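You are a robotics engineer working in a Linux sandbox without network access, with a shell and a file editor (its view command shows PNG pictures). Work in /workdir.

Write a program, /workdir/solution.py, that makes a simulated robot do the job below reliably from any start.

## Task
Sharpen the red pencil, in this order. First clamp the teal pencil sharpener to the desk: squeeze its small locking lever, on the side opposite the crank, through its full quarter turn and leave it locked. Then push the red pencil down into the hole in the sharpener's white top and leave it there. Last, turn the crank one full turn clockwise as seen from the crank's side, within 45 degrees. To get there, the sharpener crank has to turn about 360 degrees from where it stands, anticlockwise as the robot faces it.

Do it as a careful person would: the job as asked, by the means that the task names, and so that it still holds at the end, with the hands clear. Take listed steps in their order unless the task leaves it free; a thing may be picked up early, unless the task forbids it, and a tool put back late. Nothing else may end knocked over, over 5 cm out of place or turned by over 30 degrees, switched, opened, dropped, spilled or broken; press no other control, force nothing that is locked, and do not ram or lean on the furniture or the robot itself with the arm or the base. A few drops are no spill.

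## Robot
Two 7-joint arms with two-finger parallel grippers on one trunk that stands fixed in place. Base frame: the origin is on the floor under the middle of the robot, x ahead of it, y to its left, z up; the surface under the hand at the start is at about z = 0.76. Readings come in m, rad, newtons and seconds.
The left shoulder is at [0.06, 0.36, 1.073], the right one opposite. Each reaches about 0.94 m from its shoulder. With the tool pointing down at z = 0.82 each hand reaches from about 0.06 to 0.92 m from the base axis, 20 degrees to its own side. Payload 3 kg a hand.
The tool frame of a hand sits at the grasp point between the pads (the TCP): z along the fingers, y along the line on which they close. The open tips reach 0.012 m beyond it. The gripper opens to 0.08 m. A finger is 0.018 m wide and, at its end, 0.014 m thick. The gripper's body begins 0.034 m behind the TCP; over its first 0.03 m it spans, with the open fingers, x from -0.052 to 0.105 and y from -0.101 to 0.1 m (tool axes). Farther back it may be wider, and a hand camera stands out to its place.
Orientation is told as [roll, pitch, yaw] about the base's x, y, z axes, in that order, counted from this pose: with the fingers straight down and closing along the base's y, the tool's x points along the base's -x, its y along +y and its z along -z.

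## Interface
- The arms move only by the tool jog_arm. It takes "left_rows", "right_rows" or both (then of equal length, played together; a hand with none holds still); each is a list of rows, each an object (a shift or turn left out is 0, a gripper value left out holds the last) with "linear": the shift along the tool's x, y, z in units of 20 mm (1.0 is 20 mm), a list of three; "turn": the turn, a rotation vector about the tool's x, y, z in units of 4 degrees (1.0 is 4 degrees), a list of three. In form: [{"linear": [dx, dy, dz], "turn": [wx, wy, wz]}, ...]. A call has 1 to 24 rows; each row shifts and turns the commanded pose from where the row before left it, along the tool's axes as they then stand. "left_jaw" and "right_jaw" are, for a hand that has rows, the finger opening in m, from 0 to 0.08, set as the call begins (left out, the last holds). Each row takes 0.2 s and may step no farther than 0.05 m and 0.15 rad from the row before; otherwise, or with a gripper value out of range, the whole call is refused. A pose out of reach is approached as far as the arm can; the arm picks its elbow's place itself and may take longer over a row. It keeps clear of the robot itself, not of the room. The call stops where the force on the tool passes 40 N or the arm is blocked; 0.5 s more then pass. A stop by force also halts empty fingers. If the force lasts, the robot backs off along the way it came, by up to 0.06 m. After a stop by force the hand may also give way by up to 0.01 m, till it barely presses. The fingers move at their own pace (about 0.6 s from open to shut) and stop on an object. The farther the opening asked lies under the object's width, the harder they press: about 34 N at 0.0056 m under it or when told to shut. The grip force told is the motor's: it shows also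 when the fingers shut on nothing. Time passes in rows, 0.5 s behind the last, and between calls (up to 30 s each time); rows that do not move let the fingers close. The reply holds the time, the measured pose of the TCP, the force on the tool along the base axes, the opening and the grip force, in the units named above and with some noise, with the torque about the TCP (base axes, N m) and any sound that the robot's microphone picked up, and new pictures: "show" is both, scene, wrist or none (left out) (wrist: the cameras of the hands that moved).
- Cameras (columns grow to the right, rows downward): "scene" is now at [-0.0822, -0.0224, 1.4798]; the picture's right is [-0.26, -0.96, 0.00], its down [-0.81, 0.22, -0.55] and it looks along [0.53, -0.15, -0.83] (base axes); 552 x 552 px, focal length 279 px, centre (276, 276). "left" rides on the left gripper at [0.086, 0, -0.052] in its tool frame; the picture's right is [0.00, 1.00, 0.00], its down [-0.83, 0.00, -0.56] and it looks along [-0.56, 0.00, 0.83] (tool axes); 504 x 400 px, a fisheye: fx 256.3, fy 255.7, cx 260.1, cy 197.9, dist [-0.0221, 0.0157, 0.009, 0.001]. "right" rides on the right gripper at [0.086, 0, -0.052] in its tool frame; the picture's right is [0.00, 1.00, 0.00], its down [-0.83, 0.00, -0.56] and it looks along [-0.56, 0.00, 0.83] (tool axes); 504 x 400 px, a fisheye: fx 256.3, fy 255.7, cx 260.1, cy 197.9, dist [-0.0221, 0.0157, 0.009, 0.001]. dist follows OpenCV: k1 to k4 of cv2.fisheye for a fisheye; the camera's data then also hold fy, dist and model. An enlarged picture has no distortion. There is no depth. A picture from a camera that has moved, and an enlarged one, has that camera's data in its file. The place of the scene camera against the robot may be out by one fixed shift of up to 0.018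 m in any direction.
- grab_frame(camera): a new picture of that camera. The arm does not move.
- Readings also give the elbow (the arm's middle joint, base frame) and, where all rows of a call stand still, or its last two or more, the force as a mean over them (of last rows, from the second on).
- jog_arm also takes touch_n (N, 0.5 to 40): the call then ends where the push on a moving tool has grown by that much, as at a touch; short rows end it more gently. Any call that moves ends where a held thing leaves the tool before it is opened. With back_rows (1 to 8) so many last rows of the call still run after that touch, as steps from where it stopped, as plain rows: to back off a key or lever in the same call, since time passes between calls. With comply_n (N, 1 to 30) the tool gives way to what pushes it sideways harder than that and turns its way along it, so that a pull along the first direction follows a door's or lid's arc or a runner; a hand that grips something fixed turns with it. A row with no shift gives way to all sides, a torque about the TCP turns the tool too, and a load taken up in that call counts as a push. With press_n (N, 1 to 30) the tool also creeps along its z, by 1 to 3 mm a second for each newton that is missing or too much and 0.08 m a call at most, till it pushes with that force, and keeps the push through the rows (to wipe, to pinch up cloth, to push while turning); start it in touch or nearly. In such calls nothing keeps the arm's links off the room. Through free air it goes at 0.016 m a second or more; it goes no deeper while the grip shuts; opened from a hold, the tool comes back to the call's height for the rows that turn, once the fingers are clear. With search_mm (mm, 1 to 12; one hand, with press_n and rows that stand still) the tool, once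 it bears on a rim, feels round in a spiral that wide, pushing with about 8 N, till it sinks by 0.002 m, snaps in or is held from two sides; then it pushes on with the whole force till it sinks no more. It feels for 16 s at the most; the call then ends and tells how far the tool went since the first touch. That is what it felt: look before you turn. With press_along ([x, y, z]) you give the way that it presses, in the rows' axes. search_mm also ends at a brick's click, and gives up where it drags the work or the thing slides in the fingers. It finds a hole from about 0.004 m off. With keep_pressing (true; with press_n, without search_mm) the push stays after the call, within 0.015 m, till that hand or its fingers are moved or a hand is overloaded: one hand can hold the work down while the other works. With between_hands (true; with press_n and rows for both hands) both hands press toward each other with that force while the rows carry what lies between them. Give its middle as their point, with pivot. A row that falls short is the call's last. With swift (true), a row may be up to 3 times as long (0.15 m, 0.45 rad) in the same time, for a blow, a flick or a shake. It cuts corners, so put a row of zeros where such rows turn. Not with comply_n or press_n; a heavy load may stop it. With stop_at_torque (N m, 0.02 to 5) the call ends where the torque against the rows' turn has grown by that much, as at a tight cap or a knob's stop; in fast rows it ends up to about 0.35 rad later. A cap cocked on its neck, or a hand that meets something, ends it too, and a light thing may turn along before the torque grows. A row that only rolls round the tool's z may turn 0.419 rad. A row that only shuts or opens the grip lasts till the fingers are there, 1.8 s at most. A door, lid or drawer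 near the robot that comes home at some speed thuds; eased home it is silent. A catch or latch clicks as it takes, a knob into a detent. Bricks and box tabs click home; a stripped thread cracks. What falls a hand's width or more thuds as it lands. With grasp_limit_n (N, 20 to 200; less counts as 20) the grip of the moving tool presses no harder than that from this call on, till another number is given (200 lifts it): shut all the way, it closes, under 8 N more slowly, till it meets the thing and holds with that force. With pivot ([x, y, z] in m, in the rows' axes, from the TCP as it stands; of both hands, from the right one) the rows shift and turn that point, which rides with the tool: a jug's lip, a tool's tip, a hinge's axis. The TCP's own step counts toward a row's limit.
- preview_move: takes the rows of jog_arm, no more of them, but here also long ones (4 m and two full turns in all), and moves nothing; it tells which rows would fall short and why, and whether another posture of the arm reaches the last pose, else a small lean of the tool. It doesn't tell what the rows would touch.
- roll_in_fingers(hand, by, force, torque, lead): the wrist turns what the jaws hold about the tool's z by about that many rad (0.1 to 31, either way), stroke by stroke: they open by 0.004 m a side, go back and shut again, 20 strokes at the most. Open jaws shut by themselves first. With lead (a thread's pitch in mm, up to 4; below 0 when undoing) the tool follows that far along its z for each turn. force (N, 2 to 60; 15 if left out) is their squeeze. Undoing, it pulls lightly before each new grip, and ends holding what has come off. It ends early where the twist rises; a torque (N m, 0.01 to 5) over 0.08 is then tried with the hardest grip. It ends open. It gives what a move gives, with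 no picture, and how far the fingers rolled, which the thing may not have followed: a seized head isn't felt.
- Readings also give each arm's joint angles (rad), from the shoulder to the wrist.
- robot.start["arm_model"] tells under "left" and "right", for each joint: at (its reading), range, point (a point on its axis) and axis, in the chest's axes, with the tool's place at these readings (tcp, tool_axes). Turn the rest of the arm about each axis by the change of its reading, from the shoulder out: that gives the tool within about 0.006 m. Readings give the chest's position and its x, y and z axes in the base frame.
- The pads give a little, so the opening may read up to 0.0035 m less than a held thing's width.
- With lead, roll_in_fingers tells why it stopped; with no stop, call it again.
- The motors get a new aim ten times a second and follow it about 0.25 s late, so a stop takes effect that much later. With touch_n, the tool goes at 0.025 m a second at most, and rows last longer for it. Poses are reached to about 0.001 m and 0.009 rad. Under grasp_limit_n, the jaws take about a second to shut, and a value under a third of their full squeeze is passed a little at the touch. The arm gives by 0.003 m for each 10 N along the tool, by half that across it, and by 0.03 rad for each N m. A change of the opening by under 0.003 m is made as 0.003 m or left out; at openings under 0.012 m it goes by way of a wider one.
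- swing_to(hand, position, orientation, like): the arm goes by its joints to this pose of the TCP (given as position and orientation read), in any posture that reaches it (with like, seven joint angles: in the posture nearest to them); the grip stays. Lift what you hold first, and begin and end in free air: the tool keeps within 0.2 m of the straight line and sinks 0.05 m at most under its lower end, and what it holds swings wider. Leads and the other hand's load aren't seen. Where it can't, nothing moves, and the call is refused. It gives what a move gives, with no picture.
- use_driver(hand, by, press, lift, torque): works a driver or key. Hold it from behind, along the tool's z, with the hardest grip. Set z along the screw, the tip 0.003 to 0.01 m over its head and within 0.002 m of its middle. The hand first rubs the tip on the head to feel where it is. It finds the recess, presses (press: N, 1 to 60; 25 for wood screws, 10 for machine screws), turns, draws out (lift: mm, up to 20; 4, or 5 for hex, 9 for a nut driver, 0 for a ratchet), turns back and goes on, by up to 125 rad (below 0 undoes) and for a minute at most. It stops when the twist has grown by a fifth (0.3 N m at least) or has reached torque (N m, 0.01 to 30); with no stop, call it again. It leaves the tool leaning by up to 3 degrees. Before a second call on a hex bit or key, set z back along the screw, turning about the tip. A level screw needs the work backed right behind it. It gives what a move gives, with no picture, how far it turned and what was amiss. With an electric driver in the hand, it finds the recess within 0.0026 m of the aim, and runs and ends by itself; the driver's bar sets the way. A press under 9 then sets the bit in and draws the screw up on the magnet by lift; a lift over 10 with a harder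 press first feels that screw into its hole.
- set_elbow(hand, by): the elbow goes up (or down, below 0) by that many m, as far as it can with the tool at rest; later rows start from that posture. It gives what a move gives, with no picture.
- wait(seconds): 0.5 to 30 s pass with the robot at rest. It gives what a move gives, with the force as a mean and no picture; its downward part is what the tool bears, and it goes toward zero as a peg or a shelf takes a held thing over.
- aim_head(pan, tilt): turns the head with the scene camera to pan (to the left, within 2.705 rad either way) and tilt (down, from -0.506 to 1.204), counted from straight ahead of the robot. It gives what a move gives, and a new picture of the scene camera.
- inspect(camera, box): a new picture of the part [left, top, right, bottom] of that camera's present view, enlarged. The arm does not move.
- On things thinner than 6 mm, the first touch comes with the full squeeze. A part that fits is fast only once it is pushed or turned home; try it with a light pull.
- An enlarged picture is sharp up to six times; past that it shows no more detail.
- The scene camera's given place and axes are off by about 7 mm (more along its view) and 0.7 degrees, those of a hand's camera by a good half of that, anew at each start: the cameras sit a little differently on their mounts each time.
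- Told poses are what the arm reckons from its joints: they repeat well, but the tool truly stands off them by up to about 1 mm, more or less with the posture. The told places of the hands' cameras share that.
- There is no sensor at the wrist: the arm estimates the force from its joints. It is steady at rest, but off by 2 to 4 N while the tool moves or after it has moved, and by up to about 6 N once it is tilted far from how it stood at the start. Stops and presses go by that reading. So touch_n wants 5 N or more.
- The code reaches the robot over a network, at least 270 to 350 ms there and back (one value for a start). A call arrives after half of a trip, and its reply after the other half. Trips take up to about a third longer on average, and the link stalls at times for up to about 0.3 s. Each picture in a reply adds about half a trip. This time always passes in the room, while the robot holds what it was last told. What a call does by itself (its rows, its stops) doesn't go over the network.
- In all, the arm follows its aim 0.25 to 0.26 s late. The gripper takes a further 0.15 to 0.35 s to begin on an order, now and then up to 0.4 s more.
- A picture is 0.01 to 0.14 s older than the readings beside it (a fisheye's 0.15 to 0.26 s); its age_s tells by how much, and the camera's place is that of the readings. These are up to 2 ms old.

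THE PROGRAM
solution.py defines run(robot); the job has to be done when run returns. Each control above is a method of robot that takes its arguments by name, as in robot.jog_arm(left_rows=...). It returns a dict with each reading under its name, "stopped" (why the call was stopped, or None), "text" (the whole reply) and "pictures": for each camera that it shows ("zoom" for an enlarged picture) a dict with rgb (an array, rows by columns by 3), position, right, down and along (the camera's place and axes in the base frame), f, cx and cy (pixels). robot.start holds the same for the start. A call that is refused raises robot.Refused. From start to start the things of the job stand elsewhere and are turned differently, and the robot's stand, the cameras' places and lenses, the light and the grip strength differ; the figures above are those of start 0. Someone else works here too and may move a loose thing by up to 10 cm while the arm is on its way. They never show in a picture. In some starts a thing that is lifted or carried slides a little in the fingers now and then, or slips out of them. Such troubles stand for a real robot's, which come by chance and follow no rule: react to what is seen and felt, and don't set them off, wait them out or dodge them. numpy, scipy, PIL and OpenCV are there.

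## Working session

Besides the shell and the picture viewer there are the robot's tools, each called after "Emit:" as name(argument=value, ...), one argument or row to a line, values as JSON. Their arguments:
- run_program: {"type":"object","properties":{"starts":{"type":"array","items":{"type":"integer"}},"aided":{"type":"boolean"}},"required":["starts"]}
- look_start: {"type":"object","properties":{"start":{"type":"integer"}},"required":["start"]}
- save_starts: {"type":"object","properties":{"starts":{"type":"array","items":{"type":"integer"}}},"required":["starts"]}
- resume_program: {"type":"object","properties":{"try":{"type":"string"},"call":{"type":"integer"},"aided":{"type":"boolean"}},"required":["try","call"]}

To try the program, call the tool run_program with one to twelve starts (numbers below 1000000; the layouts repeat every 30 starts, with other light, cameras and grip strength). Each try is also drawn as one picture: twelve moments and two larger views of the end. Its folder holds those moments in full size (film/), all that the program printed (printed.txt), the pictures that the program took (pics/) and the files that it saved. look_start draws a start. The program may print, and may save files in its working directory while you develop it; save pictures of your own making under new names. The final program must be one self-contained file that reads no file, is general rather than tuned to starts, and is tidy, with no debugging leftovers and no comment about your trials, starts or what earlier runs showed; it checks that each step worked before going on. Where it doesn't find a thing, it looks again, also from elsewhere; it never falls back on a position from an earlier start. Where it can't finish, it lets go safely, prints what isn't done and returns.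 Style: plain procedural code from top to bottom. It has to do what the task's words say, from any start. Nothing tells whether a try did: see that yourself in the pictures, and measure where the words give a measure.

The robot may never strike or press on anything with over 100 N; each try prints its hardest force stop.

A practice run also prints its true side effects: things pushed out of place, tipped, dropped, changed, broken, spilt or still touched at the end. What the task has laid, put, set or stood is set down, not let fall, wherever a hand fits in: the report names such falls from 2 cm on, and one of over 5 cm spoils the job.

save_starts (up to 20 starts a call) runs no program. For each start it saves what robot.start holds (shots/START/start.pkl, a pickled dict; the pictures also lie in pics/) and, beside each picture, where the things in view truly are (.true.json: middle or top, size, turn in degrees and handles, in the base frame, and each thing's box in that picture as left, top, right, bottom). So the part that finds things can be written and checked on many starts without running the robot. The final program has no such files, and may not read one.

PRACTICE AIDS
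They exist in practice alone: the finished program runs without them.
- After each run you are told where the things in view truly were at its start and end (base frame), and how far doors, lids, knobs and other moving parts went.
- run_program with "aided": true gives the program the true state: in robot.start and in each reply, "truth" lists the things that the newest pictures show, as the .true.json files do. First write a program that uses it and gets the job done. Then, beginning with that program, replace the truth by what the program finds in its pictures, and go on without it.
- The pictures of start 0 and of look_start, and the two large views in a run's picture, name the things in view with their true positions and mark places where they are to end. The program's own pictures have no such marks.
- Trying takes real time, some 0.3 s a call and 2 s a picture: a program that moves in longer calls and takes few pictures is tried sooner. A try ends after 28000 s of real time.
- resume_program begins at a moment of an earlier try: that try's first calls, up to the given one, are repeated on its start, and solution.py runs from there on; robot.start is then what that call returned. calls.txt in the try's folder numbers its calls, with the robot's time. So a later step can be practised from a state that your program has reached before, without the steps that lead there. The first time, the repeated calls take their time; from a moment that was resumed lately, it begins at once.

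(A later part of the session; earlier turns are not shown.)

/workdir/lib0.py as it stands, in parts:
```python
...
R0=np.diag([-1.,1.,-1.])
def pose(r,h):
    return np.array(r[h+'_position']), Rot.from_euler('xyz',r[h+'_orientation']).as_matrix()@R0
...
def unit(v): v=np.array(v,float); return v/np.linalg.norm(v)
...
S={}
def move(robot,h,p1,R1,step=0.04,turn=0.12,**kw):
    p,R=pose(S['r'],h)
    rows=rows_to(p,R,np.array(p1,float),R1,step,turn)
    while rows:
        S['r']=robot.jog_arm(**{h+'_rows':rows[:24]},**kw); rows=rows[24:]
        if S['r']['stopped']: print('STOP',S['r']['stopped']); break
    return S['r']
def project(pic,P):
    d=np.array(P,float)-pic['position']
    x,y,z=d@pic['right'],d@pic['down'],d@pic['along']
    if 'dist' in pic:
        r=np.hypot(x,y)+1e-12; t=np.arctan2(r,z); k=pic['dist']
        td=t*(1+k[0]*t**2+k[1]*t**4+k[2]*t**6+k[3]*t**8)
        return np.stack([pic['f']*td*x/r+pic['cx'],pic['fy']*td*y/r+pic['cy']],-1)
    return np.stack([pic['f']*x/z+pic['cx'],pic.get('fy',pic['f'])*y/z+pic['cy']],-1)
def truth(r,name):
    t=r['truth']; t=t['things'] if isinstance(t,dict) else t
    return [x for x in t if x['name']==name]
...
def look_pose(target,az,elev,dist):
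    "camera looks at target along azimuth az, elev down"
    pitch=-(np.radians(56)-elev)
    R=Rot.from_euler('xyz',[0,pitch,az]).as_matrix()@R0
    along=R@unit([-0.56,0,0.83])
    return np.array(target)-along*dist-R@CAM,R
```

Emit:
run_program(
  starts=[29,21],
  aided=true,
)

```text
start 29: the program ran to its end; ended at 23 s after 19 calls; force stops 0; side effects: none; picture: runs/003_start29/film.png
truly, at the start (base frame, m): suction lever middle [0.604, 0.039, 0.803], turned to 0.0 degrees (shut 0.0, open 90.0); coloured pencil middle [0.406, -0.091, 0.763], turned -128.0 degrees; sharpener hole top [0.649, 0.038, 0.845], turned 89.0 degrees; sharpener crank middle [0.701, 0.037, 0.851], turned to 0.0 degrees (shut 0.0, open 360.0); pencil sharpener middle [0.649, 0.038, 0.82], turned 89.0 degrees; scribbled card middle [0.6, 0.26, 0.76], its own corners [[0.544, 0.309, 0.76], [0.583, 0.188, 0.76], [0.656, 0.211, 0.76], [0.617, 0.332, 0.76]], 100% lying open; shavings tray middle [0.649, 0.027, 0.789], turned 89.0 degrees; reading record card middle [0.56, -0.345, 0.76], turned -90.0 degrees; rubber stamp middle [0.67, -0.27, 0.799], turned -78.0 degrees; the mystery of the old mill cover middle [0.462, 0.468, 0.804], turned to -0.0 degrees (shut 0.0, open 178.0); paperback book middle [0.462, 0.468, 0.799], turned -49.0 degrees; hattie and the kite cover middle [0.46, 0.466, 0.794], turned to -0.0 degrees (shut 0.0, open 178.0); coloured pencil middle [0.45, -0.451, 0.763], turned 90.0 degrees; paperback book middle [0.46, 0.466, 0.787], turned -49.0 degrees; paperback book middle [0.46, 0.466, 0.778], turned -49.0 degrees; puzzle club cover middle [0.459, 0.465, 0.775], turned to -0.0 degrees (shut 0.0, open 178.0)
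truly, at the end (base frame, m): suction lever middle [0.604, 0.039, 0.803], turned to 0.0 degrees (shut 0.0, open 90.0); coloured pencil middle [0.406, -0.091, 0.763], turned -128.0 degrees; sharpener hole top [0.649, 0.038, 0.845], turned 89.0 degrees; sharpener crank middle [0.701, 0.037, 0.851], turned to 0.0 degrees (shut 0.0, open 360.0); pencil sharpener middle [0.649, 0.038, 0.82], turned 89.0 degrees; shavings tray middle [0.649, 0.027, 0.789], turned 89.0 degrees; scribbled card middle [0.6, 0.26, 0.76], its own corners [[0.544, 0.309, 0.76], [0.583, 0.188, 0.76], [0.656, 0.211, 0.76], [0.617, 0.332, 0.76]], 100% lying open; desk lamp middle [0.865, 0.025, 0.988], turned -20.0 degrees; coloured pencil middle [0.45, -0.451, 0.763], turned 90.0 degrees; dial middle [0.74, -0.16, 0.808], turned to 0.0 degrees (shut 0.0, open 355.0); the mystery of the old mill cover middle [0.462, 0.468, 0.804], turned to -0.0 degrees (shut 0.0, open 178.0); paperback book middle [0.462, 0.468, 0.799], turned -49.0 degrees; hattie and the kite cover middle [0.46, 0.466, 0.794], turned to -0.0 degrees (shut 0.0, open 178.0); coloured pencil middle [0.38, -0.501, 0.763], turned 90.0 degrees; paperback book middle [0.46, 0.466, 0.787], turned -49.0 degrees; paperback book middle [0.46, 0.466, 0.778], turned -49.0 degrees
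truly, parts that move: suction lever turns from 0 (shut) to 90 (open) degrees: 0 at the start, 0 to 0 on the way, 0 at the end; sharpener crank turns from 0 (shut) to 360 (open) degrees: 0 at the start, 0 to 0 on the way, 0 at the end; the mystery of the old mill cover turns from 0 (shut) to 178 (open) degrees: -0 at the start, -0 to -0 on the way, -0 at the end; hattie and the kite cover turns from 0 (shut) to 178 (open) degrees: -0 at the start, -0 to -0 on the way, -0 at the end; puzzle club cover turns from 0 (shut) to 178 (open) degrees: -0 at the start, -0 to -0 on the way, -0 at the end; music box lid turns from 0 (shut) to 100 (open) degrees: -0 at the start, -0 to -0 on the way, -0 at the end; winding key turns from 0 (shut) to 1440 (open) degrees: -0 at the start, -0 to -0 on the way, -0 at the end; dial turns from 0 (shut) to 355 (open) degrees: 0 at the start, 0 to 0 on the way, 0 at the end
 'coloured pencil', 'centre': [0.45, -0.451, 0.763], 'size': [0.148, 0.008, 0.007], 'yaw': 90.0, 'tilt': 0, 'foot_top_z': [0.76, 0.767]}, {'name': 'paperback book', 'centre': [0.46, 0.466, 0.787], 'size': [0.195, 0.132, 0.012], 'yaw': -49.0, 'tilt': 0, 'foot_top_z': [0.781, 0.793]}, {'name': 'paperback book', 'centre': [0.46, 0.466, 0.778], 'size': [0.193, 0.13, 0.004], 'yaw': -49.0, 'tilt': 0, 'foot_top_z': [0.775, 0.78]}, {'name': 'puzzle club cover', 'centre': [0.459, 0.465, 0.775], 'handles': [[0.505, 0.506, 0.775]], 'moves': 'turns', 'axis': [0.66, -0.75, 0.0], 'pivot': [0.411, 0.423, 0.776], 'now': -0.0, 'shut_open': [0.0, 178.0]}]
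taken
2.72 times; it has an f, cx and cy of its own {'position': array([0.6107, 0.037 , 1.0366]), 'right': array([-0.    ,  1.    ,  0.0051]), 'down': array([ 9.846e-01, -9.000e-04,  1.747e-01]), 'along': array([ 0.1747,  0.005 , -0.9846]), 'f': 697.3, 'cx': 255.3, 'cy': 254.8, 'age_s': 0.222, 'rgb': (504, 504, 3)}
taken
2.72 times; it has an f, cx and cy of its own {'position': array([0.5162, 0.0367, 1.0185]), 'right': array([-0.001 ,  1.    , -0.0031]), 'down': array([0.8291, 0.0025, 0.559 ]), 'along': array([ 0.559 , -0.0019, -0.8291]), 'f': 697.3, 'cx': 249.0, 'cy': 258.0, 'age_s': 0.202, 'rgb': (504, 504, 3)}
taken
2.72 times; it has an f, cx and cy of its own {'position': array([0.5186, 0.1679, 0.9747]), 'right': array([0.7088, 0.7054, 0.0044]), 'down': array([ 0.4495, -0.4564,  0.7679]), 'along': array([ 0.5437, -0.5423, -0.6406]), 'f': 698.3, 'cx': 252.2, 'cy': 258.0, 'age_s': 0.211, 'rgb': (504, 504, 3)}
taken
2.72 times; it has an f, cx and cy of its own {'position': array([0.4336, 0.0369, 0.9441]), 'right': array([4.e-04, 1.e+00, 8.e-04]), 'down': array([ 0.4942, -0.001 ,  0.8693]), 'along': array([ 0.8693,  0.    , -0.4943]), 'f': 697.3, 'cx': 249.0, 'cy': 258.0, 'age_s': 0.194, 'rgb': (504, 504, 3)}
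taken
2.72 times; it has an f, cx and cy of its own {'position': array([0.6485, 0.1725, 1.0175]), 'right': array([ 1.    , -0.001 , -0.0061]), 'down': array([ 0.0027, -0.8246,  0.5657]), 'along': array([-0.0056, -0.5657, -0.8246]), 'f': 696.9, 'cx': 245.6, 'cy': 257.8, 'age_s': 0.203, 'rgb': (504, 504, 3)}
taken
2.72 times; it has an f, cx and cy of its own {'position': array([0.5349, 0.2334, 0.9261]), 'right': array([8.651e-01, 5.016e-01, 4.000e-04]), 'down': array([ 0.2116, -0.3656,  0.9064]), 'along': array([ 0.4548, -0.7841, -0.4225]), 'f': 698.3, 'cx': 252.0, 'cy': 254.8, 'age_s': 0.203, 'rgb': (504, 504, 3)}

start 21: the program ran to its end; ended at 23 s after 19 calls; force stops 0; side effects: none; picture: runs/003_start21/film.png
truly, at the start (base frame, m): suction lever middle [0.688, 0.111, 0.803], turned to 0.0 degrees (shut 0.0, open 90.0); coloured pencil middle [0.335, -0.021, 0.763], turned 86.0 degrees; sharpener hole top [0.643, 0.109, 0.845], turned -87.0 degrees; sharpener crank middle [0.591, 0.107, 0.851], turned to 0.0 degrees (shut 0.0, open 360.0); the mystery of the old mill cover middle [0.462, 0.468, 0.804], turned to -0.0 degrees (shut 0.0, open 178.0); paperback book middle [0.462, 0.468, 0.799], turned -49.0 degrees; hattie and the kite cover middle [0.46, 0.466, 0.794], turned to -0.0 degrees (shut 0.0, open 178.0); paperback book middle [0.46, 0.466, 0.787], turned -49.0 degrees; scribbled card middle [0.6, 0.26, 0.76], its own corners [[0.544, 0.309, 0.76], [0.583, 0.188, 0.76], [0.656, 0.211, 0.76], [0.617, 0.332, 0.76]], 100% lying open; paperback book middle [0.46, 0.466, 0.778], turned -49.0 degrees; puzzle club cover middle [0.459, 0.465, 0.775], turned to -0.0 degrees (shut 0.0, open 178.0); paperback book middle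 [0.459, 0.465, 0.772], turned -48.0 degrees; tied bunch of flowers middle [0.326, 0.658, 0.993], turned 0.0 degrees; the lilac summer cover middle [0.458, 0.464, 0.769], turned to -0.0 degrees (shut 0.0, open 178.0); paperback book middle [0.457, 0.464, 0.764], turned -49.0 degrees; pencil sharpener middle [0.643, 0.109, 0.82], turned -87.0 degrees
truly, at the end (base frame, m): suction lever middle [0.688, 0.111, 0.803], turned to 0.0 degrees (shut 0.0, open 90.0); coloured pencil middle [0.335, -0.021, 0.763], turned 86.0 degrees; sharpener hole top [0.643, 0.109, 0.845], turned -87.0 degrees; sharpener crank middle [0.591, 0.107, 0.851], turned to 0.0 degrees (shut 0.0, open 360.0); pencil sharpener middle [0.643, 0.109, 0.82], turned -87.0 degrees; scribbled card middle [0.6, 0.26, 0.76], its own corners [[0.544, 0.309, 0.76], [0.583, 0.188, 0.76], [0.656, 0.211, 0.76], [0.617, 0.332, 0.76]], 100% lying open; shavings tray middle [0.642, 0.12, 0.789], turned -87.0 degrees; the mystery of the old mill cover middle [0.462, 0.468, 0.804], turned to -0.0 degrees (shut 0.0, open 178.0); paperback book middle [0.462, 0.468, 0.799], turned -49.0 degrees; hattie and the kite cover middle [0.46, 0.466, 0.794], turned to -0.0 degrees (shut 0.0, open 178.0); paperback book middle [0.46, 0.466, 0.787], turned -49.0 degrees; paperback book middle [0.46, 0.466, 0.778], turned -49.0 degrees; puzzle club cover middle [0.459, 0.465, 0.775], turned to -0.0 degrees (shut 0.0, open 178.0); paperback book middle [0.459, 0.465, 0.772], turned -48.0 degrees; the lilac summer cover middle [0.458, 0.464, 0.769], turned to -0.0 degrees (shut 0.0, open 178.0); paperback book middle [0.457, 0.464, 0.764], turned -49.0 degrees
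truly, parts that move: suction lever turns from 0 (shut) to 90 (open) degrees: 0 at the start, 0 to 0 on the way, 0 at the end; sharpener crank turns from 0 (shut) to 360 (open) degrees: 0 at the start, 0 to 0 on the way, 0 at the end; the mystery of the old mill cover turns from 0 (shut) to 178 (open) degrees: -0 at the start, -0 to -0 on the way, -0 at the end; hattie and the kite cover turns from 0 (shut) to 178 (open) degrees: -0 at the start, -0 to -0 on the way, -0 at the end; puzzle club cover turns from 0 (shut) to 178 (open) degrees: -0 at the start, -0 to -0 on the way, -0 at the end; the lilac summer cover turns from 0 (shut) to 178 (open) degrees: -0 at the start, -0 to -0 on the way, -0 at the end; dial turns from 0 (shut) to 355 (open) degrees: 0 at the start, 0 to 0 on the way, 0 at the end; music box lid turns from 0 (shut) to 100 (open) degrees: -0 at the start, -0 to -0 on the way, -0 at the end
ers', 'centre': [0.326, 0.658, 0.993], 'size': [0.379, 0.205, 0.435], 'yaw': 0.0, 'tilt': 0, 'foot_top_z': [0.774, 1.211]}, {'name': 'the lilac summer cover', 'centre': [0.458, 0.464, 0.769], 'handles': [[0.504, 0.505, 0.77]], 'moves': 'turns', 'axis': [0.66, -0.75, 0.0], 'pivot': [0.409, 0.422, 0.77], 'now': -0.0, 'shut_open': [0.0, 178.0]}, {'name': 'paperback book', 'centre': [0.457, 0.464, 0.764], 'size': [0.197, 0.13, 0.008], 'yaw': -49.0, 'tilt': 0, 'foot_top_z': [0.76, 0.768]}, {'name': 'pencil sharpener', 'centre': [0.643, 0.109, 0.82], 'size': [0.104, 0.104, 0.12], 'yaw': -87.0, 'tilt': 0, 'foot_top_z': [0.76, 0.88]}]
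taken
2.72 times; it has an f, cx and cy of its own {'position': array([0.6047, 0.1075, 1.0364]), 'right': array([-1.1e-03,  1.0e+00,  8.0e-04]), 'down': array([0.9844, 0.001 , 0.1762]), 'along': array([ 1.762e-01,  9.000e-04, -9.844e-01]), 'f': 697.8, 'cx': 248.8, 'cy': 254.7, 'age_s': 0.207, 'rgb': (504, 504, 3)}
taken
2.72 times; it has an f, cx and cy of its own {'position': array([0.5088, 0.109 , 1.0176]), 'right': array([ 0.0057,  1.    , -0.0061]), 'down': array([ 0.8252, -0.0013,  0.5648]), 'along': array([ 0.5648, -0.0083, -0.8252]), 'f': 696.9, 'cx': 245.6, 'cy': 254.6, 'age_s': 0.216, 'rgb': (504, 504, 3)}
taken
2.72 times; it has an f, cx and cy of its own {'position': array([0.5126, 0.2383, 0.9751]), 'right': array([0.7015, 0.7127, 0.0023]), 'down': array([ 0.4573, -0.4525,  0.7656]), 'along': array([ 0.5466, -0.536 , -0.6433]), 'f': 697.3, 'cx': 255.3, 'cy': 254.8, 'age_s': 0.229, 'rgb': (504, 504, 3)}
taken
2.72 times; it has an f, cx and cy of its own {'position': array([0.4273, 0.1081, 0.9447]), 'right': array([-1.e-04,  1.e+00, -1.e-04]), 'down': array([4.990e-01, 1.000e-04, 8.667e-01]), 'along': array([ 8.667e-01,  1.000e-04, -4.990e-01]), 'f': 698.3, 'cx': 252.0, 'cy': 254.8, 'age_s': 0.236, 'rgb': (504, 504, 3)}
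taken
2.72 times; it has an f, cx and cy of its own {'position': array([0.6432, 0.242 , 1.0192]), 'right': array([ 1.    , -0.0028, -0.0026]), 'down': array([-0.0009, -0.826 ,  0.5636]), 'along': array([-0.0037, -0.5635, -0.826 ]), 'f': 697.8, 'cx': 252.2, 'cy': 261.1, 'age_s': 0.229, 'rgb': (504, 504, 3)}
taken
2.72 times; it has an f, cx and cy of its own {'position': array([0.5293, 0.3043, 0.926 ]), 'right': array([0.8651, 0.5016, 0.008 ]), 'down': array([ 0.2065, -0.3704,  0.9057]), 'along': array([ 0.4572, -0.7817, -0.424 ]), 'f': 697.3, 'cx': 255.3, 'cy': 254.8, 'age_s': 0.23, 'rgb': (504, 504, 3)}
```

```bash
cd /workdir; ls runs/003_start29 runs/003_start29/pics; cat > zm.py <<'E'
import pickle,sys,cv2,numpy as np
P=pickle.load(open(sys.argv[1]+'/pics.pkl','rb'))
ims=[p[1]['rgb'][...,::-1] for p in P]
while len(ims)%3: ims.append(ims[0]*0)
cv2.imwrite(sys.argv[2],np.vstack([np.hstack(ims[i:i+3]) for i in range(0,len(ims),3)]))
E
python3 zm.py runs/003_start29 v/a.png; python3 zm.py runs/003_start21 v/b.png
```

```text
runs/003_start29:
calls.txt
film
film.png
pics
pics.pkl
printed.txt
solution.py

runs/003_start29/pics:
000_left.json
000_left.png
000_right.json
000_right.png
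000_scene.json
000_scene.png
003_left.json
003_left.png
004_zoom.json
004_zoom.png
007_left.json
007_left.png
008_zoom.json
008_zoom.png
011_left.json
011_left.png
012_zoom.json
012_zoom.png
014_left.json
014_left.png
015_zoom.json
015_zoom.png
018_left.json
018_left.png
019_zoom.json
019_zoom.png
021_left.json
021_left.png
022_zoom.json
022_zoom.png
```

View /workdir/v/a.png

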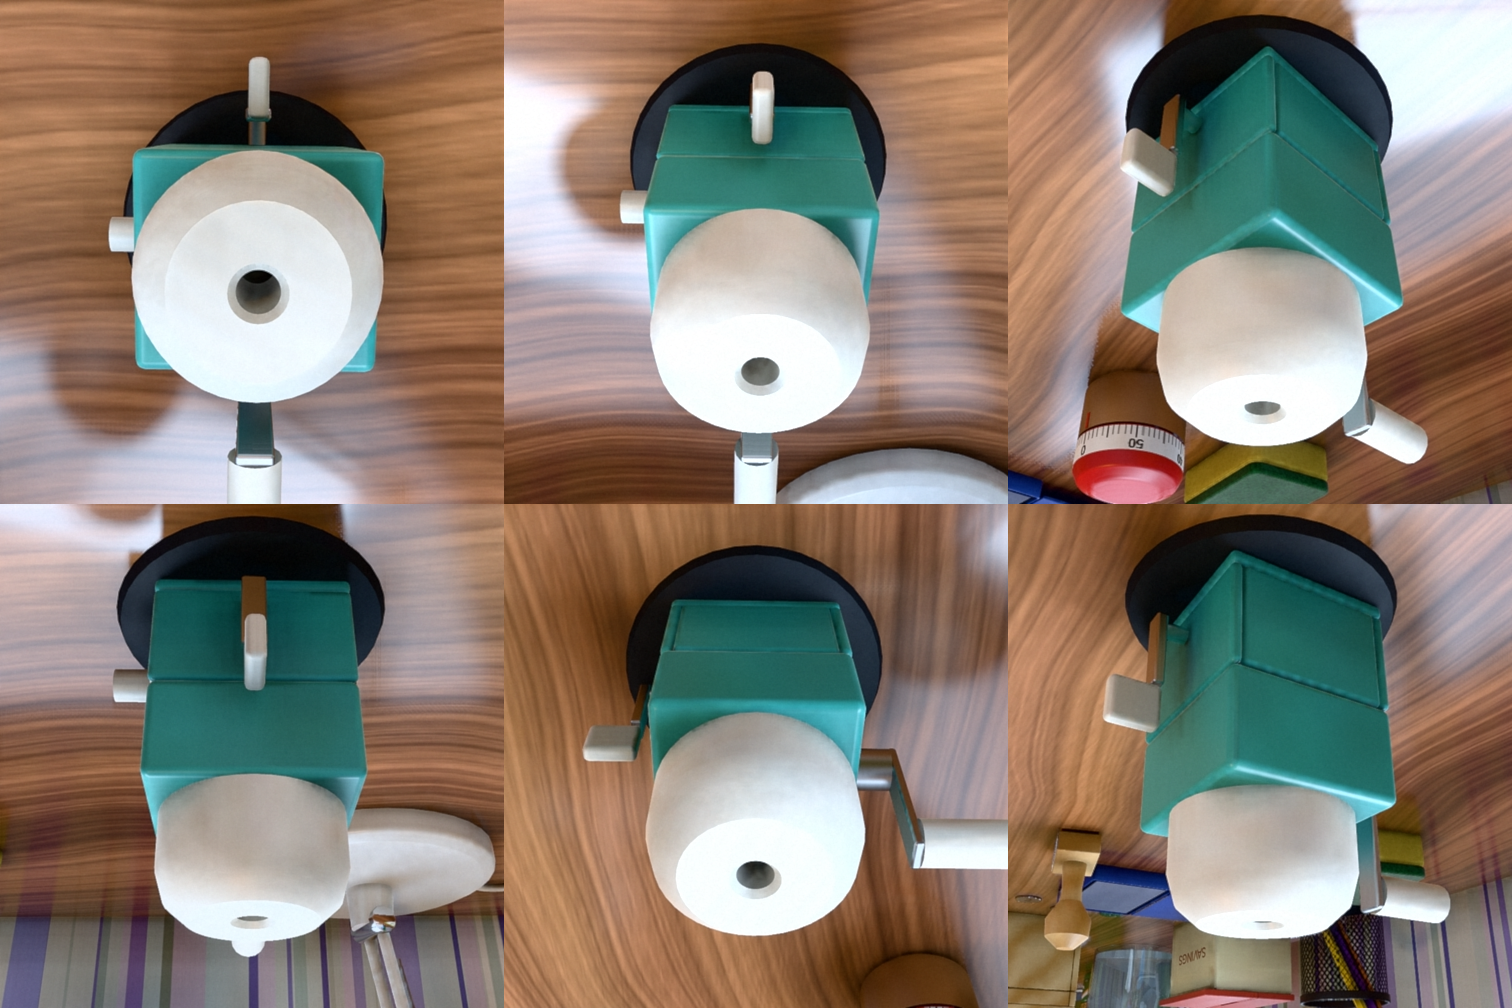

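View /workdir/v/b.png

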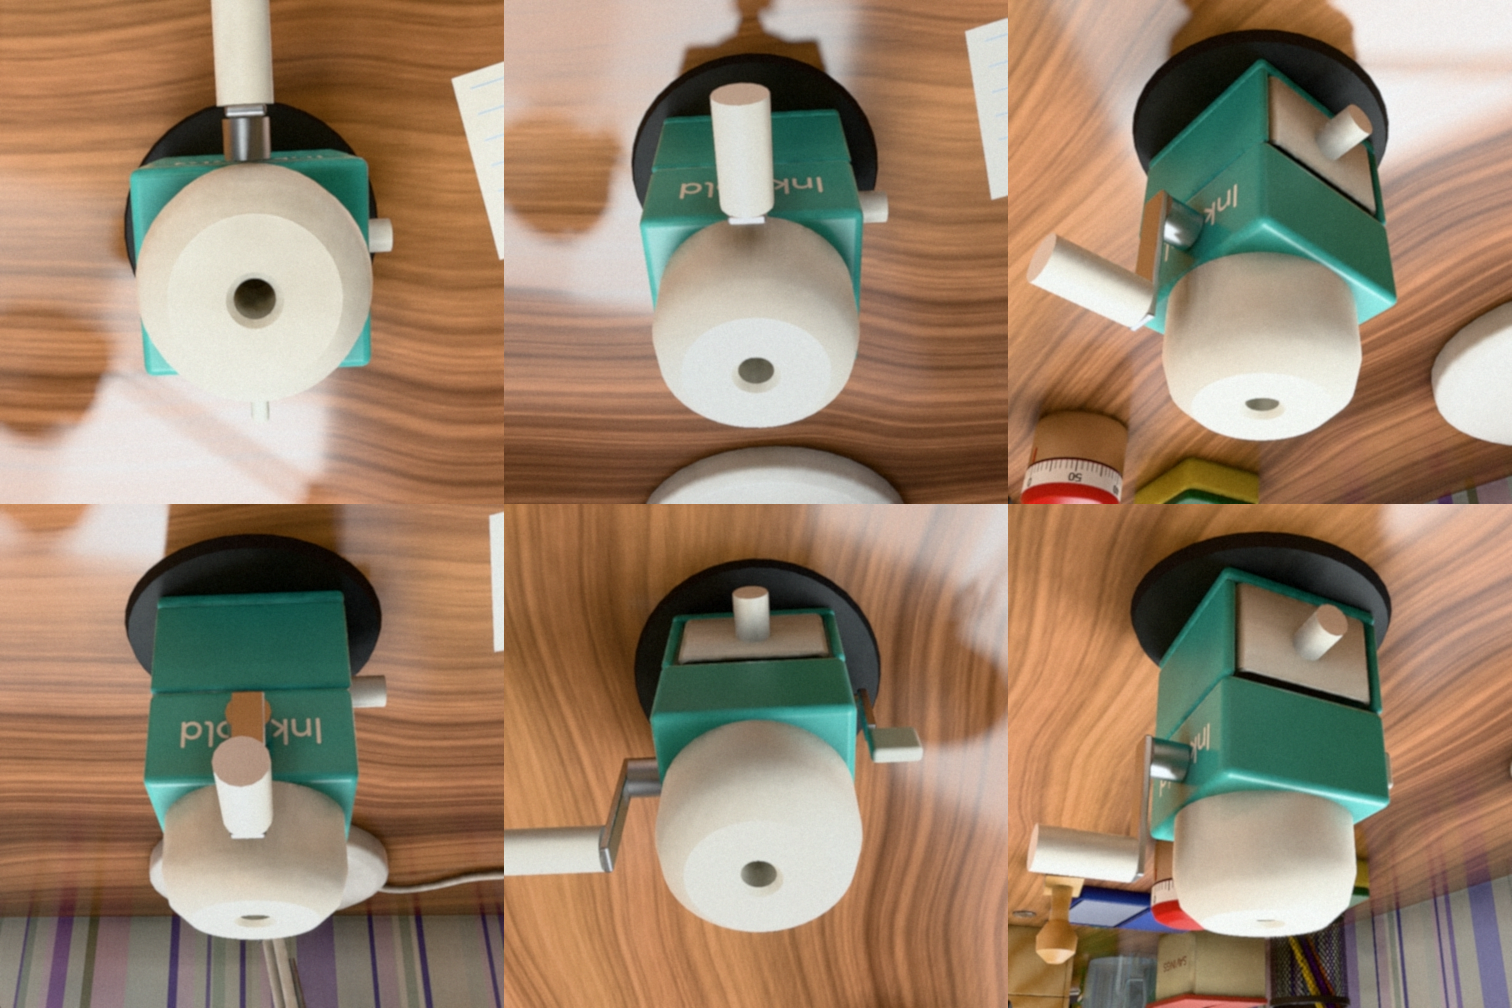

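```bash
cd /workdir; grep -h -o '{"name": "desk lamp"[^}]*}' shots/*/pics/*.true.json | sort | uniq | head -5;  grep -h -o '{"name": "reading timer"[^}]*}' shots/*/pics/*.true.json | sort | uniq | head -2; cat lib0.py > solution.py; cat >> solution.py <<'E'
def run(robot):
    S['r']=robot.start
    pics=[]
    def shot(h,c,half=100):
        r=robot.grab_frame(camera=h)
        u=project(r['pictures'][h],c)
        z=robot.inspect(camera=h,box=[int(u[0]-half),int(u[1]-half),int(u[0]+half),int(u[1]+half)])
        pics.append((r['pictures'][h],z['pictures']['zoom'],pose(S['r'],'left'),pose(S['r'],'right')))
    c=np.array([0.5,-0.14,1.0])
    move(robot,'right',c-[0,0,0.05],R0)
    p,R=look_pose(c,np.radians(-90),np.radians(5),0.36)
    print(p)
    r=move(robot,'left',p,R); print(r['text'])
    shot('left',c)
    move(robot,'right',c-[0,0,0.05],Rot.from_euler('z',90,degrees=True).as_matrix()@R0)
    shot('left',c)
    move(robot,'right',c-[0,0,0.05],Rot.from_euler('z',-90,degrees=True).as_matrix()@R0,right_jaw=0.0)
    shot('left',c)
    move(robot,'right',c-[0,0,0.05],Rot.from_euler('z',-45,degrees=True).as_matrix()@R0,right_jaw=0.02)
    shot('left',c)
    move(robot,'right',[0.4,-0.45,1.1],R0)
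    lamp=np.array([0.865,0.025,1.02])
    p,R=look_pose(lamp,np.radians(0),np.radians(5),0.5)
    r=move(robot,'left',p,R); shot('left',lamp,150)
    p,R=look_pose(lamp,np.radians(-50),np.radians(5),0.5)
    r=move(robot,'left',p,R); shot('left',lamp,150)
    print(robot.preview_move(left_rows=[{'linear':[0,0,30]}]))
    pickle.dump(pics,open('pics.pkl','wb'))
E
```

```text
{"name": "desk lamp", "centre": [0.865, -0.025, 0.988], "size": [0.17, 0.374, 0.456], "yaw": -20.0, "tilt": 0, "foot_top_z": [0.76, 1.216], "box": [-36, 176, 232, 413]}
{"name": "desk lamp", "centre": [0.865, -0.025, 0.988], "size": [0.17, 0.374, 0.456], "yaw": -20.0, "tilt": 0, "foot_top_z": [0.76, 1.216], "box": [-36, 194, 252, 427]}
{"name": "desk lamp", "centre": [0.865, -0.025, 0.988], "size": [0.17, 0.374, 0.456], "yaw": -20.0, "tilt": 0, "foot_top_z": [0.76, 1.216], "box": [206, 130, 285, 236]}
{"name": "desk lamp", "centre": [0.865, -0.025, 0.988], "size": [0.17, 0.374, 0.456], "yaw": -20.0, "tilt": 0, "foot_top_z": [0.76, 1.216], "box": [290, 52, 408, 184]}
{"name": "desk lamp", "centre": [0.865, -0.025, 0.988], "size": [0.17, 0.374, 0.456], "yaw": -20.0, "tilt": 0, "foot_top_z": [0.76, 1.216], "box": [359, 206, 506, 399]}
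{"name": "reading timer", "centre": [0.74, -0.11, 0.777], "size": [0.062, 0.062, 0.034], "yaw": -90.0, "tilt": 0, "foot_top_z": [0.76, 0.794], "box": [109, 190, 135, 214]}
{"name": "reading timer", "centre": [0.74, -0.11, 0.777], "size": [0.062, 0.062, 0.034], "yaw": -90.0, "tilt": 0, "foot_top_z": [0.76, 0.794], "box": [247, 124, 285, 142]}
```

Emit:
run_program(
  starts=[29],
)

```text
start 29: the program ran to its end; ended at 35 s after 22 calls; force stops 0; side effects: none; picture: runs/004_start29/film.png
truly, at the start (base frame, m): suction lever middle [0.604, 0.039, 0.803], turned to 0.0 degrees (shut 0.0, open 90.0); coloured pencil middle [0.406, -0.091, 0.763], turned -128.0 degrees; sharpener hole top [0.649, 0.038, 0.845], turned 89.0 degrees; sharpener crank middle [0.701, 0.037, 0.851], turned to 0.0 degrees (shut 0.0, open 360.0); pencil sharpener middle [0.649, 0.038, 0.82], turned 89.0 degrees; scribbled card middle [0.6, 0.26, 0.76], its own corners [[0.544, 0.309, 0.76], [0.583, 0.188, 0.76], [0.656, 0.211, 0.76], [0.617, 0.332, 0.76]], 100% lying open; shavings tray middle [0.649, 0.027, 0.789], turned 89.0 degrees; reading record card middle [0.56, -0.345, 0.76], turned -90.0 degrees; rubber stamp middle [0.67, -0.27, 0.799], turned -78.0 degrees; the mystery of the old mill cover middle [0.462, 0.468, 0.804], turned to -0.0 degrees (shut 0.0, open 178.0); paperback book middle [0.462, 0.468, 0.799], turned -49.0 degrees; hattie and the kite cover middle [0.46, 0.466, 0.794], turned to -0.0 degrees (shut 0.0, open 178.0); coloured pencil middle [0.45, -0.451, 0.763], turned 90.0 degrees; paperback book middle [0.46, 0.466, 0.787], turned -49.0 degrees; paperback book middle [0.46, 0.466, 0.778], turned -49.0 degrees; puzzle club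 cover middle [0.459, 0.465, 0.775], turned to -0.0 degrees (shut 0.0, open 178.0)
truly, at the end (base frame, m): suction lever middle [0.604, 0.039, 0.803], turned to 0.0 degrees (shut 0.0, open 90.0); coloured pencil middle [0.406, -0.091, 0.763], turned -128.0 degrees; sharpener hole top [0.649, 0.038, 0.845], turned 89.0 degrees; sharpener crank middle [0.701, 0.037, 0.851], turned to 0.0 degrees (shut 0.0, open 360.0); pencil sharpener middle [0.649, 0.038, 0.82], turned 89.0 degrees; rubber stamp middle [0.67, -0.27, 0.799], turned -78.0 degrees; dial middle [0.74, -0.16, 0.808], turned to 0.0 degrees (shut 0.0, open 355.0); shavings tray middle [0.649, 0.027, 0.789], turned 89.0 degrees; reading record card middle [0.56, -0.345, 0.76], turned -90.0 degrees; reading timer middle [0.74, -0.16, 0.777], turned -90.0 degrees; scribbled card middle [0.6, 0.26, 0.76], its own corners [[0.544, 0.309, 0.76], [0.583, 0.188, 0.76], [0.656, 0.211, 0.76], [0.617, 0.332, 0.76]], 100% lying open; the mystery of the old mill cover middle [0.462, 0.468, 0.804], turned to -0.0 degrees (shut 0.0, open 178.0); paperback book middle [0.462, 0.468, 0.799], turned -49.0 degrees; hattie and the kite cover middle [0.46, 0.466, 0.794], turned to -0.0 degrees (shut 0.0, open 178.0); coloured pencil middle [0.45, -0.451, 0.763], turned 90.0 degrees; paperback book middle [0.46, 0.466, 0.787], turned -49.0 degrees
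truly, parts that move: suction lever turns from 0 (shut) to 90 (open) degrees: 0 at the start, 0 to 0 on the way, 0 at the end; sharpener crank turns from 0 (shut) to 360 (open) degrees: 0 at the start, 0 to 0 on the way, 0 at the end; the mystery of the old mill cover turns from 0 (shut) to 178 (open) degrees: -0 at the start, -0 to -0 on the way, -0 at the end; hattie and the kite cover turns from 0 (shut) to 178 (open) degrees: -0 at the start, -0 to -0 on the way, -0 at the end; puzzle club cover turns from 0 (shut) to 178 (open) degrees: -0 at the start, -0 to -0 on the way, -0 at the end; dial turns from 0 (shut) to 355 (open) degrees: 0 at the start, 0 to 0 on the way, 0 at the end; ink pad lid turns from 0 (shut) to 180 (open) degrees: 180 at the start, 180 to 180 on the way, 180 at the end
[0.5        0.12410105 1.06543906]
time_s: 5.7
left_position: [0.5001, 0.1239, 1.0657]
left_orientation: [0.004, -0.894, -1.578]
left_contact_force: [-1.1, 1.3, -2.0]
left_ft_torque: [-0.3, 0.11, 0.11]
left_grip_width: 0.0799
left_grasp_force: 0.0
left_joint angles: [0.674, -0.206, -0.387, 2.438, 1.058, 0.925, -1.981]
left_elbow: [0.087, 0.3779, 1.398]
right_position: [0.5005, -0.14, 0.9501]
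right_orientation: [0.0, 0.0, 0.0]
right_contact_force: [-3.7, -0.6, -0.3]
right_ft_torque: [0.08, -0.52, -0.03]
right_grip_width: 0.0799
right_grasp_force: 0.0
right_joint angles: [0.176, 0.014, 0.286, 2.398, -0.005, 0.731, 0.468]
right_elbow: [0.1382, -0.322, 1.3879]
left joints allow a turn about the tool's z of: [1.571, -4.014]
chest position: [-0.0, -0.0002, 1.0731]
chest axes: [[1.0, 0.0, 0.0], [0.0, 1.0, 0.0], [0.0, 0.0, 1.0]]
head pan, tilt: [-0.246, 1.005]
{'stopped': None, 'text': 'left hand would fall short: row 1 (row 1: joint 1, 6 at its end (1 is at the shoulder); short by 0.226 m and 0.0 rad; no clear posture reaches the last pose from here)', 'left hand would fall short': 'row 1 (row 1: joint 1, 6 at its end (1 is at the shoulder); short by 0.226 m and 0.0 rad; no clear posture reaches the last pose from here)', 'pictures': {}}
```

```bash
cd /workdir; sed -i 's/p\[1\]\[.rgb.\]\[...,::-1\]/np.rot90(p[1]["rgb"][...,::-1],2)/' zm.py; python3 zm.py runs/004_start29 v/a.png
```

```text
(no output)
```

View /workdir/v/a.png

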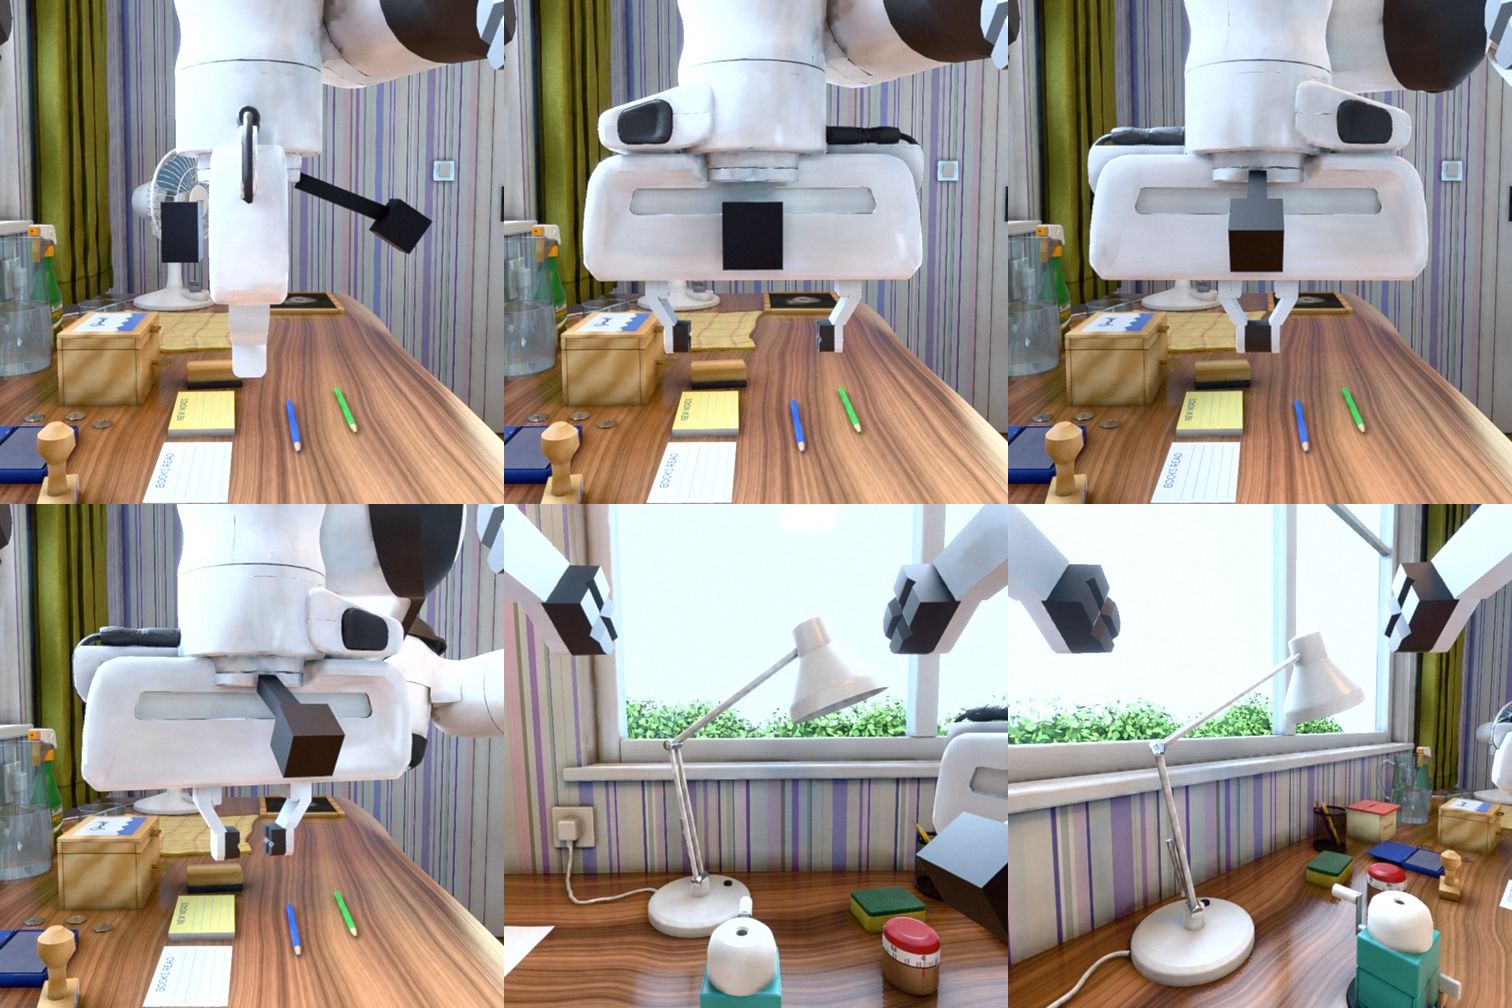

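```bash
cd /workdir; cat > meas.py <<'E'
from lib0 import *
np.set_printoptions(precision=4,suppress=True)
def ray(pic,u):
    d=pic['along']+pic['right']*(u[0]-pic['cx'])/pic['f']+pic['down']*(u[1]-pic['cy'])/pic['f']
    return d/np.linalg.norm(d)
def hit(pic,u,p0,n):
    d=ray(pic,u); return pic['position']+d*((p0-pic['position'])@n)/(d@n)
def tri(L):
    A=np.zeros((3,3));b=np.zeros(3)
    for pic,u in L:
        d=ray(pic,u);M=np.eye(3)-np.outer(d,d);A+=M;b+=M@pic['position']
    return np.linalg.solve(A,b)
if __name__=='__main__':
    P=pickle.load(open('runs/004_start29/pics.pkl','rb'))
    def m(i,x,y): return (503-(x-504*(i%3)),503-(y-504*(i//3)))
    p,R=P[0][3]
    for n,u,off in [('box lo out',(161,262),0.018),('box hi in',(198,202),.018),('body lo',(211,302),.09),('body lo2',(287,302),.09),('body hi',(211,146),.09),('l7',(176,152),0),('l7',(322,152),0),('l7 top',(176,60),0),('cam',(432,220),.012),('cam',(411,253),.012),('cam',(371,230),.012),('cam',(398,198),.012),('stalk',(297,183),0),('tip',(233,377),.045),('tip',(267,377),.045),('fing',(228,305),.05),('fing',(270,305),.05)]:
        print(n,R.T@(hit(P[0][1],m(0,*u),p+R[:,1]*off,R[:,1])-p))
    p,R=P[2][3]
    for n,u in [('tip',(1237,353)),('tip',(1280,353)),('pad top',(1247,323)),('finger root',(1218,283)),('finger root',(1297,283)),('finger knee',(1220,298)),('finger knee2',(1236,325)),('body',(1092,280)),('body',(1426,280)),('body top',(1426,160)),('pilot',(1411,140)),('pilot',(1405,105))]:
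        print(n,R.T@(hit(P[2][1],m(2,*u),p,R[:,0])-p))
    for n,a,b in [('head top',(808,620),(1308,635)),('head rim',(840,703),(1325,712)),('elbow',(672,745),(1158,748)),('base',(700,885),(1193,918))]:
        print(n,tri([(P[4][1],m(4,*a)),(P[5][1],m(5,*b))]))
    print(hit(P[4][1],m(4,888,690),np.array([0.84,0,0]),np.array([1,0,0])),hit(P[4][1],m(4,791,715),np.array([0.84,0,0]),np.array([1,0,0])))
    print('base',[hit(P[4][1],m(4,*u),np.array([0,0,0.775]),np.array([0,0,1])) for u in [(648,905),(757,903),(700,925)]])
    print('wall',hit(P[4][1],m(4,800,876),np.array([0,0,0.76]),np.array([0,0,1])))
E
python3 meas.py
```

```text
box lo out [-0.0519  0.018  -0.0436]
box hi in [-0.0296  0.018  -0.0793]
body lo [-0.0173  0.09   -0.0325]
body lo2 [ 0.0186  0.09   -0.0326]
body hi [-0.0169  0.09   -0.1055]
l7 [-0.0446  0.     -0.1099]
l7 [ 0.0456  0.     -0.11  ]
l7 top [-0.0441  0.     -0.1655]
cam [ 0.1109  0.012  -0.0685]
cam [ 0.0987  0.012  -0.0485]
cam [ 0.0742  0.012  -0.0625]
cam [ 0.0901  0.012  -0.0817]
stalk [ 0.0303  0.     -0.091 ]
tip [-0.0083  0.045   0.0179]
tip [0.0107 0.045  0.0179]
fing [-0.0108  0.05   -0.0237]
fing [ 0.012   0.05   -0.0237]
tip [0.     0.0123 0.0165]
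tip [ 0.     -0.015   0.0164]
pad top [-0.      0.006  -0.0029]
finger root [ 0.      0.0244 -0.0283]
finger root [ 0.     -0.0254 -0.0285]
finger knee [ 0.      0.0231 -0.0188]
finger knee2 [-0.      0.013  -0.0016]
body [-0.      0.1037 -0.03  ]
body [ 0.     -0.1067 -0.0308]
body top [-0.     -0.1048 -0.1057]
pilot [ 0.     -0.0952 -0.118 ]
pilot [-0.     -0.0909 -0.1393]
head top [ 0.826  -0.0511  1.2051]
head rim [ 0.8205 -0.0952  1.0891]
elbow [0.9124 0.1627 1.0321]
base [0.902  0.1197 0.7883]
[ 0.84   -0.1695  1.1132] [ 0.84   -0.0295  1.0782]
base [array([0.8693, 0.1979, 0.775 ]), array([0.8727, 0.0214, 0.775 ]), array([0.8152, 0.1048, 0.775 ])]
wall [ 0.998  -0.0666  0.76  ]
```

```bash
cd /workdir; cat > meas2.py <<'E'
from meas import *
from scipy.optimize import least_squares
A=pickle.load(open('runs/003_start29/pics.pkl','rb')); B=pickle.load(open('runs/003_start21/pics.pkl','rb'))
def m(i,x,y): return (x-504*(i%3),y-504*(i//3))
ptsA={'hole':[(0,258,290),(1,760,371),(2,1262,408),(3,252,918),(4,755,875)],
'top_lev_+w':[(0,383,155),(1,878,210),(2,1275,217),(3,364,773),(4,652,712),(5,1238,772)],
'top_lev_-w':[(0,134,153),(1,645,208),(2,1124,312),(3,143,772),(5,1143,828)],
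'top_cr_+w':[(2,1401,302),(4,863,712),(5,1393,800)],
'bot_lev_+w':[(1,852,107),(2,1270,47),(3,350,582),(4,673,601),(5,1236,551)],
'seam':[(1,864,160),(2,1276,134),(3,357,681),(5,1241,664)],
'tab_top_out':[(0,259,57),(1,763,103),(2,1122,165),(3,255,662),(4,586,757),(5,1106,720)],
'tab_top_in':[(0,258,115),(1,762,143),(2,1168,194),(3,255,689),(4,634,757),(5,1155,730)],
}
ptsB={'hole':[(0,254,298),(1,756,370),(2,1262,404),(3,255,917),(4,758,873)],
'h_end':[(1,740,94),(2,1045,258),(3,240,763),(5,1036,845)],
'knob_end':[(0,392,234),(1,887,206),(2,1358,120),(3,385,690),(4,750,592),(5,1330,619)],
'arm_top':[(1,746,220),(2,1141,323),(3,247,836),(4,606,860),(5,1143,875)],
}
for P,pts,c,yaw in[(A,ptsA,(0.649,0.038),-1),(B,ptsB,(0.643,0.109),-177)]:
    Rz=Rot.from_euler('z',yaw,degrees=True).as_matrix()
    h=Rz.T@(tri([(P[i][1],m(i,x,y)) for i,x,y in pts['hole']])-[*c,0]);print('hole',h)
    for k,L in pts.items():
        print(k,Rz.T@(tri([(P[i][1],m(i,x,y)) for i,x,y in L])-[*c,0])-[h[0],h[1],0])
E
python3 meas2.py
cat lib0.py > solution.py; cat >> solution.py <<'E'
def frame(r):
    c=np.array(truth(r,'sharpener hole')[0]['top']); k=truth(r,'sharpener crank')[0]
    u=-unit(k['axis']); c[2]=0
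    return c,np.stack([u,np.cross([0,0,1],u),[0,0,1]],1)
def toolR(z,x):
    z=unit(z); x=unit(np.array(x)-z*(z@x)); return np.stack([x,np.cross(z,x),z],1)
def run(robot):
    S['r']=robot.start
    c,F=frame(robot.start)
    p,R=look_pose(c+[-0.04,0,0.81],np.radians(70),np.radians(40),0.33)
    move(robot,'right',p,R)
    t=np.radians(40)
    R=F@toolR([np.sin(t),0,-np.cos(t)],[-1,0,0])
    move(robot,'left',c+F@[-0.1,0.025,0.9],R,left_jaw=0.0)
    move(robot,'left',c+F@[-0.056,0.025,0.820],R,step=0.01)
    r=robot.wait(seconds=1); print(r['left_contact_force'])
    for a in range(0,100,10):
        a=np.radians(a)
        tab=np.array([-0.056,-0.032*np.sin(a),0.782+0.032*np.cos(a)])
        r=move(robot,'left',c+F@(tab+[0,0.016*np.cos(a),0.006+0.008*np.sin(a)]),R,step=0.002,show='scene')
        r=robot.wait(seconds=0.5); f=r['left_contact_force']
        r=robot.grab_frame(camera='right')
        print(round(np.degrees(a)),f,[(t.get('now'),t.get('centre'),t.get('yaw'),t.get('tilt')) for t in truth(r,'suction lever')+truth(r,'pencil sharpener')])
    move(robot,'left',c+F@[-0.1,-0.025,0.9],R)
    r=robot.grab_frame(camera='left')
E
```

```text
hole [-0.0007  0.0004  0.8779]
hole [0.     0.     0.8779]
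top_lev_+w [-0.0302  0.0334  0.8443]
top_lev_-w [-0.0299 -0.0339  0.8424]
top_cr_+w [0.0315 0.0323 0.8412]
bot_lev_+w [-0.031   0.0345  0.7658]
seam [-0.0286  0.0339  0.8082]
tab_top_out [-0.0574 -0.0001  0.8216]
tab_top_in [-0.0412 -0.0002  0.8201]
hole [-0.0002 -0.0001  0.8776]
hole [0.     0.     0.8776]
h_end [ 0.0736 -0.0002  0.8633]
knob_end [ 0.0002 -0.0488  0.7924]
arm_top [0.0429 0.0001 0.8687]
```

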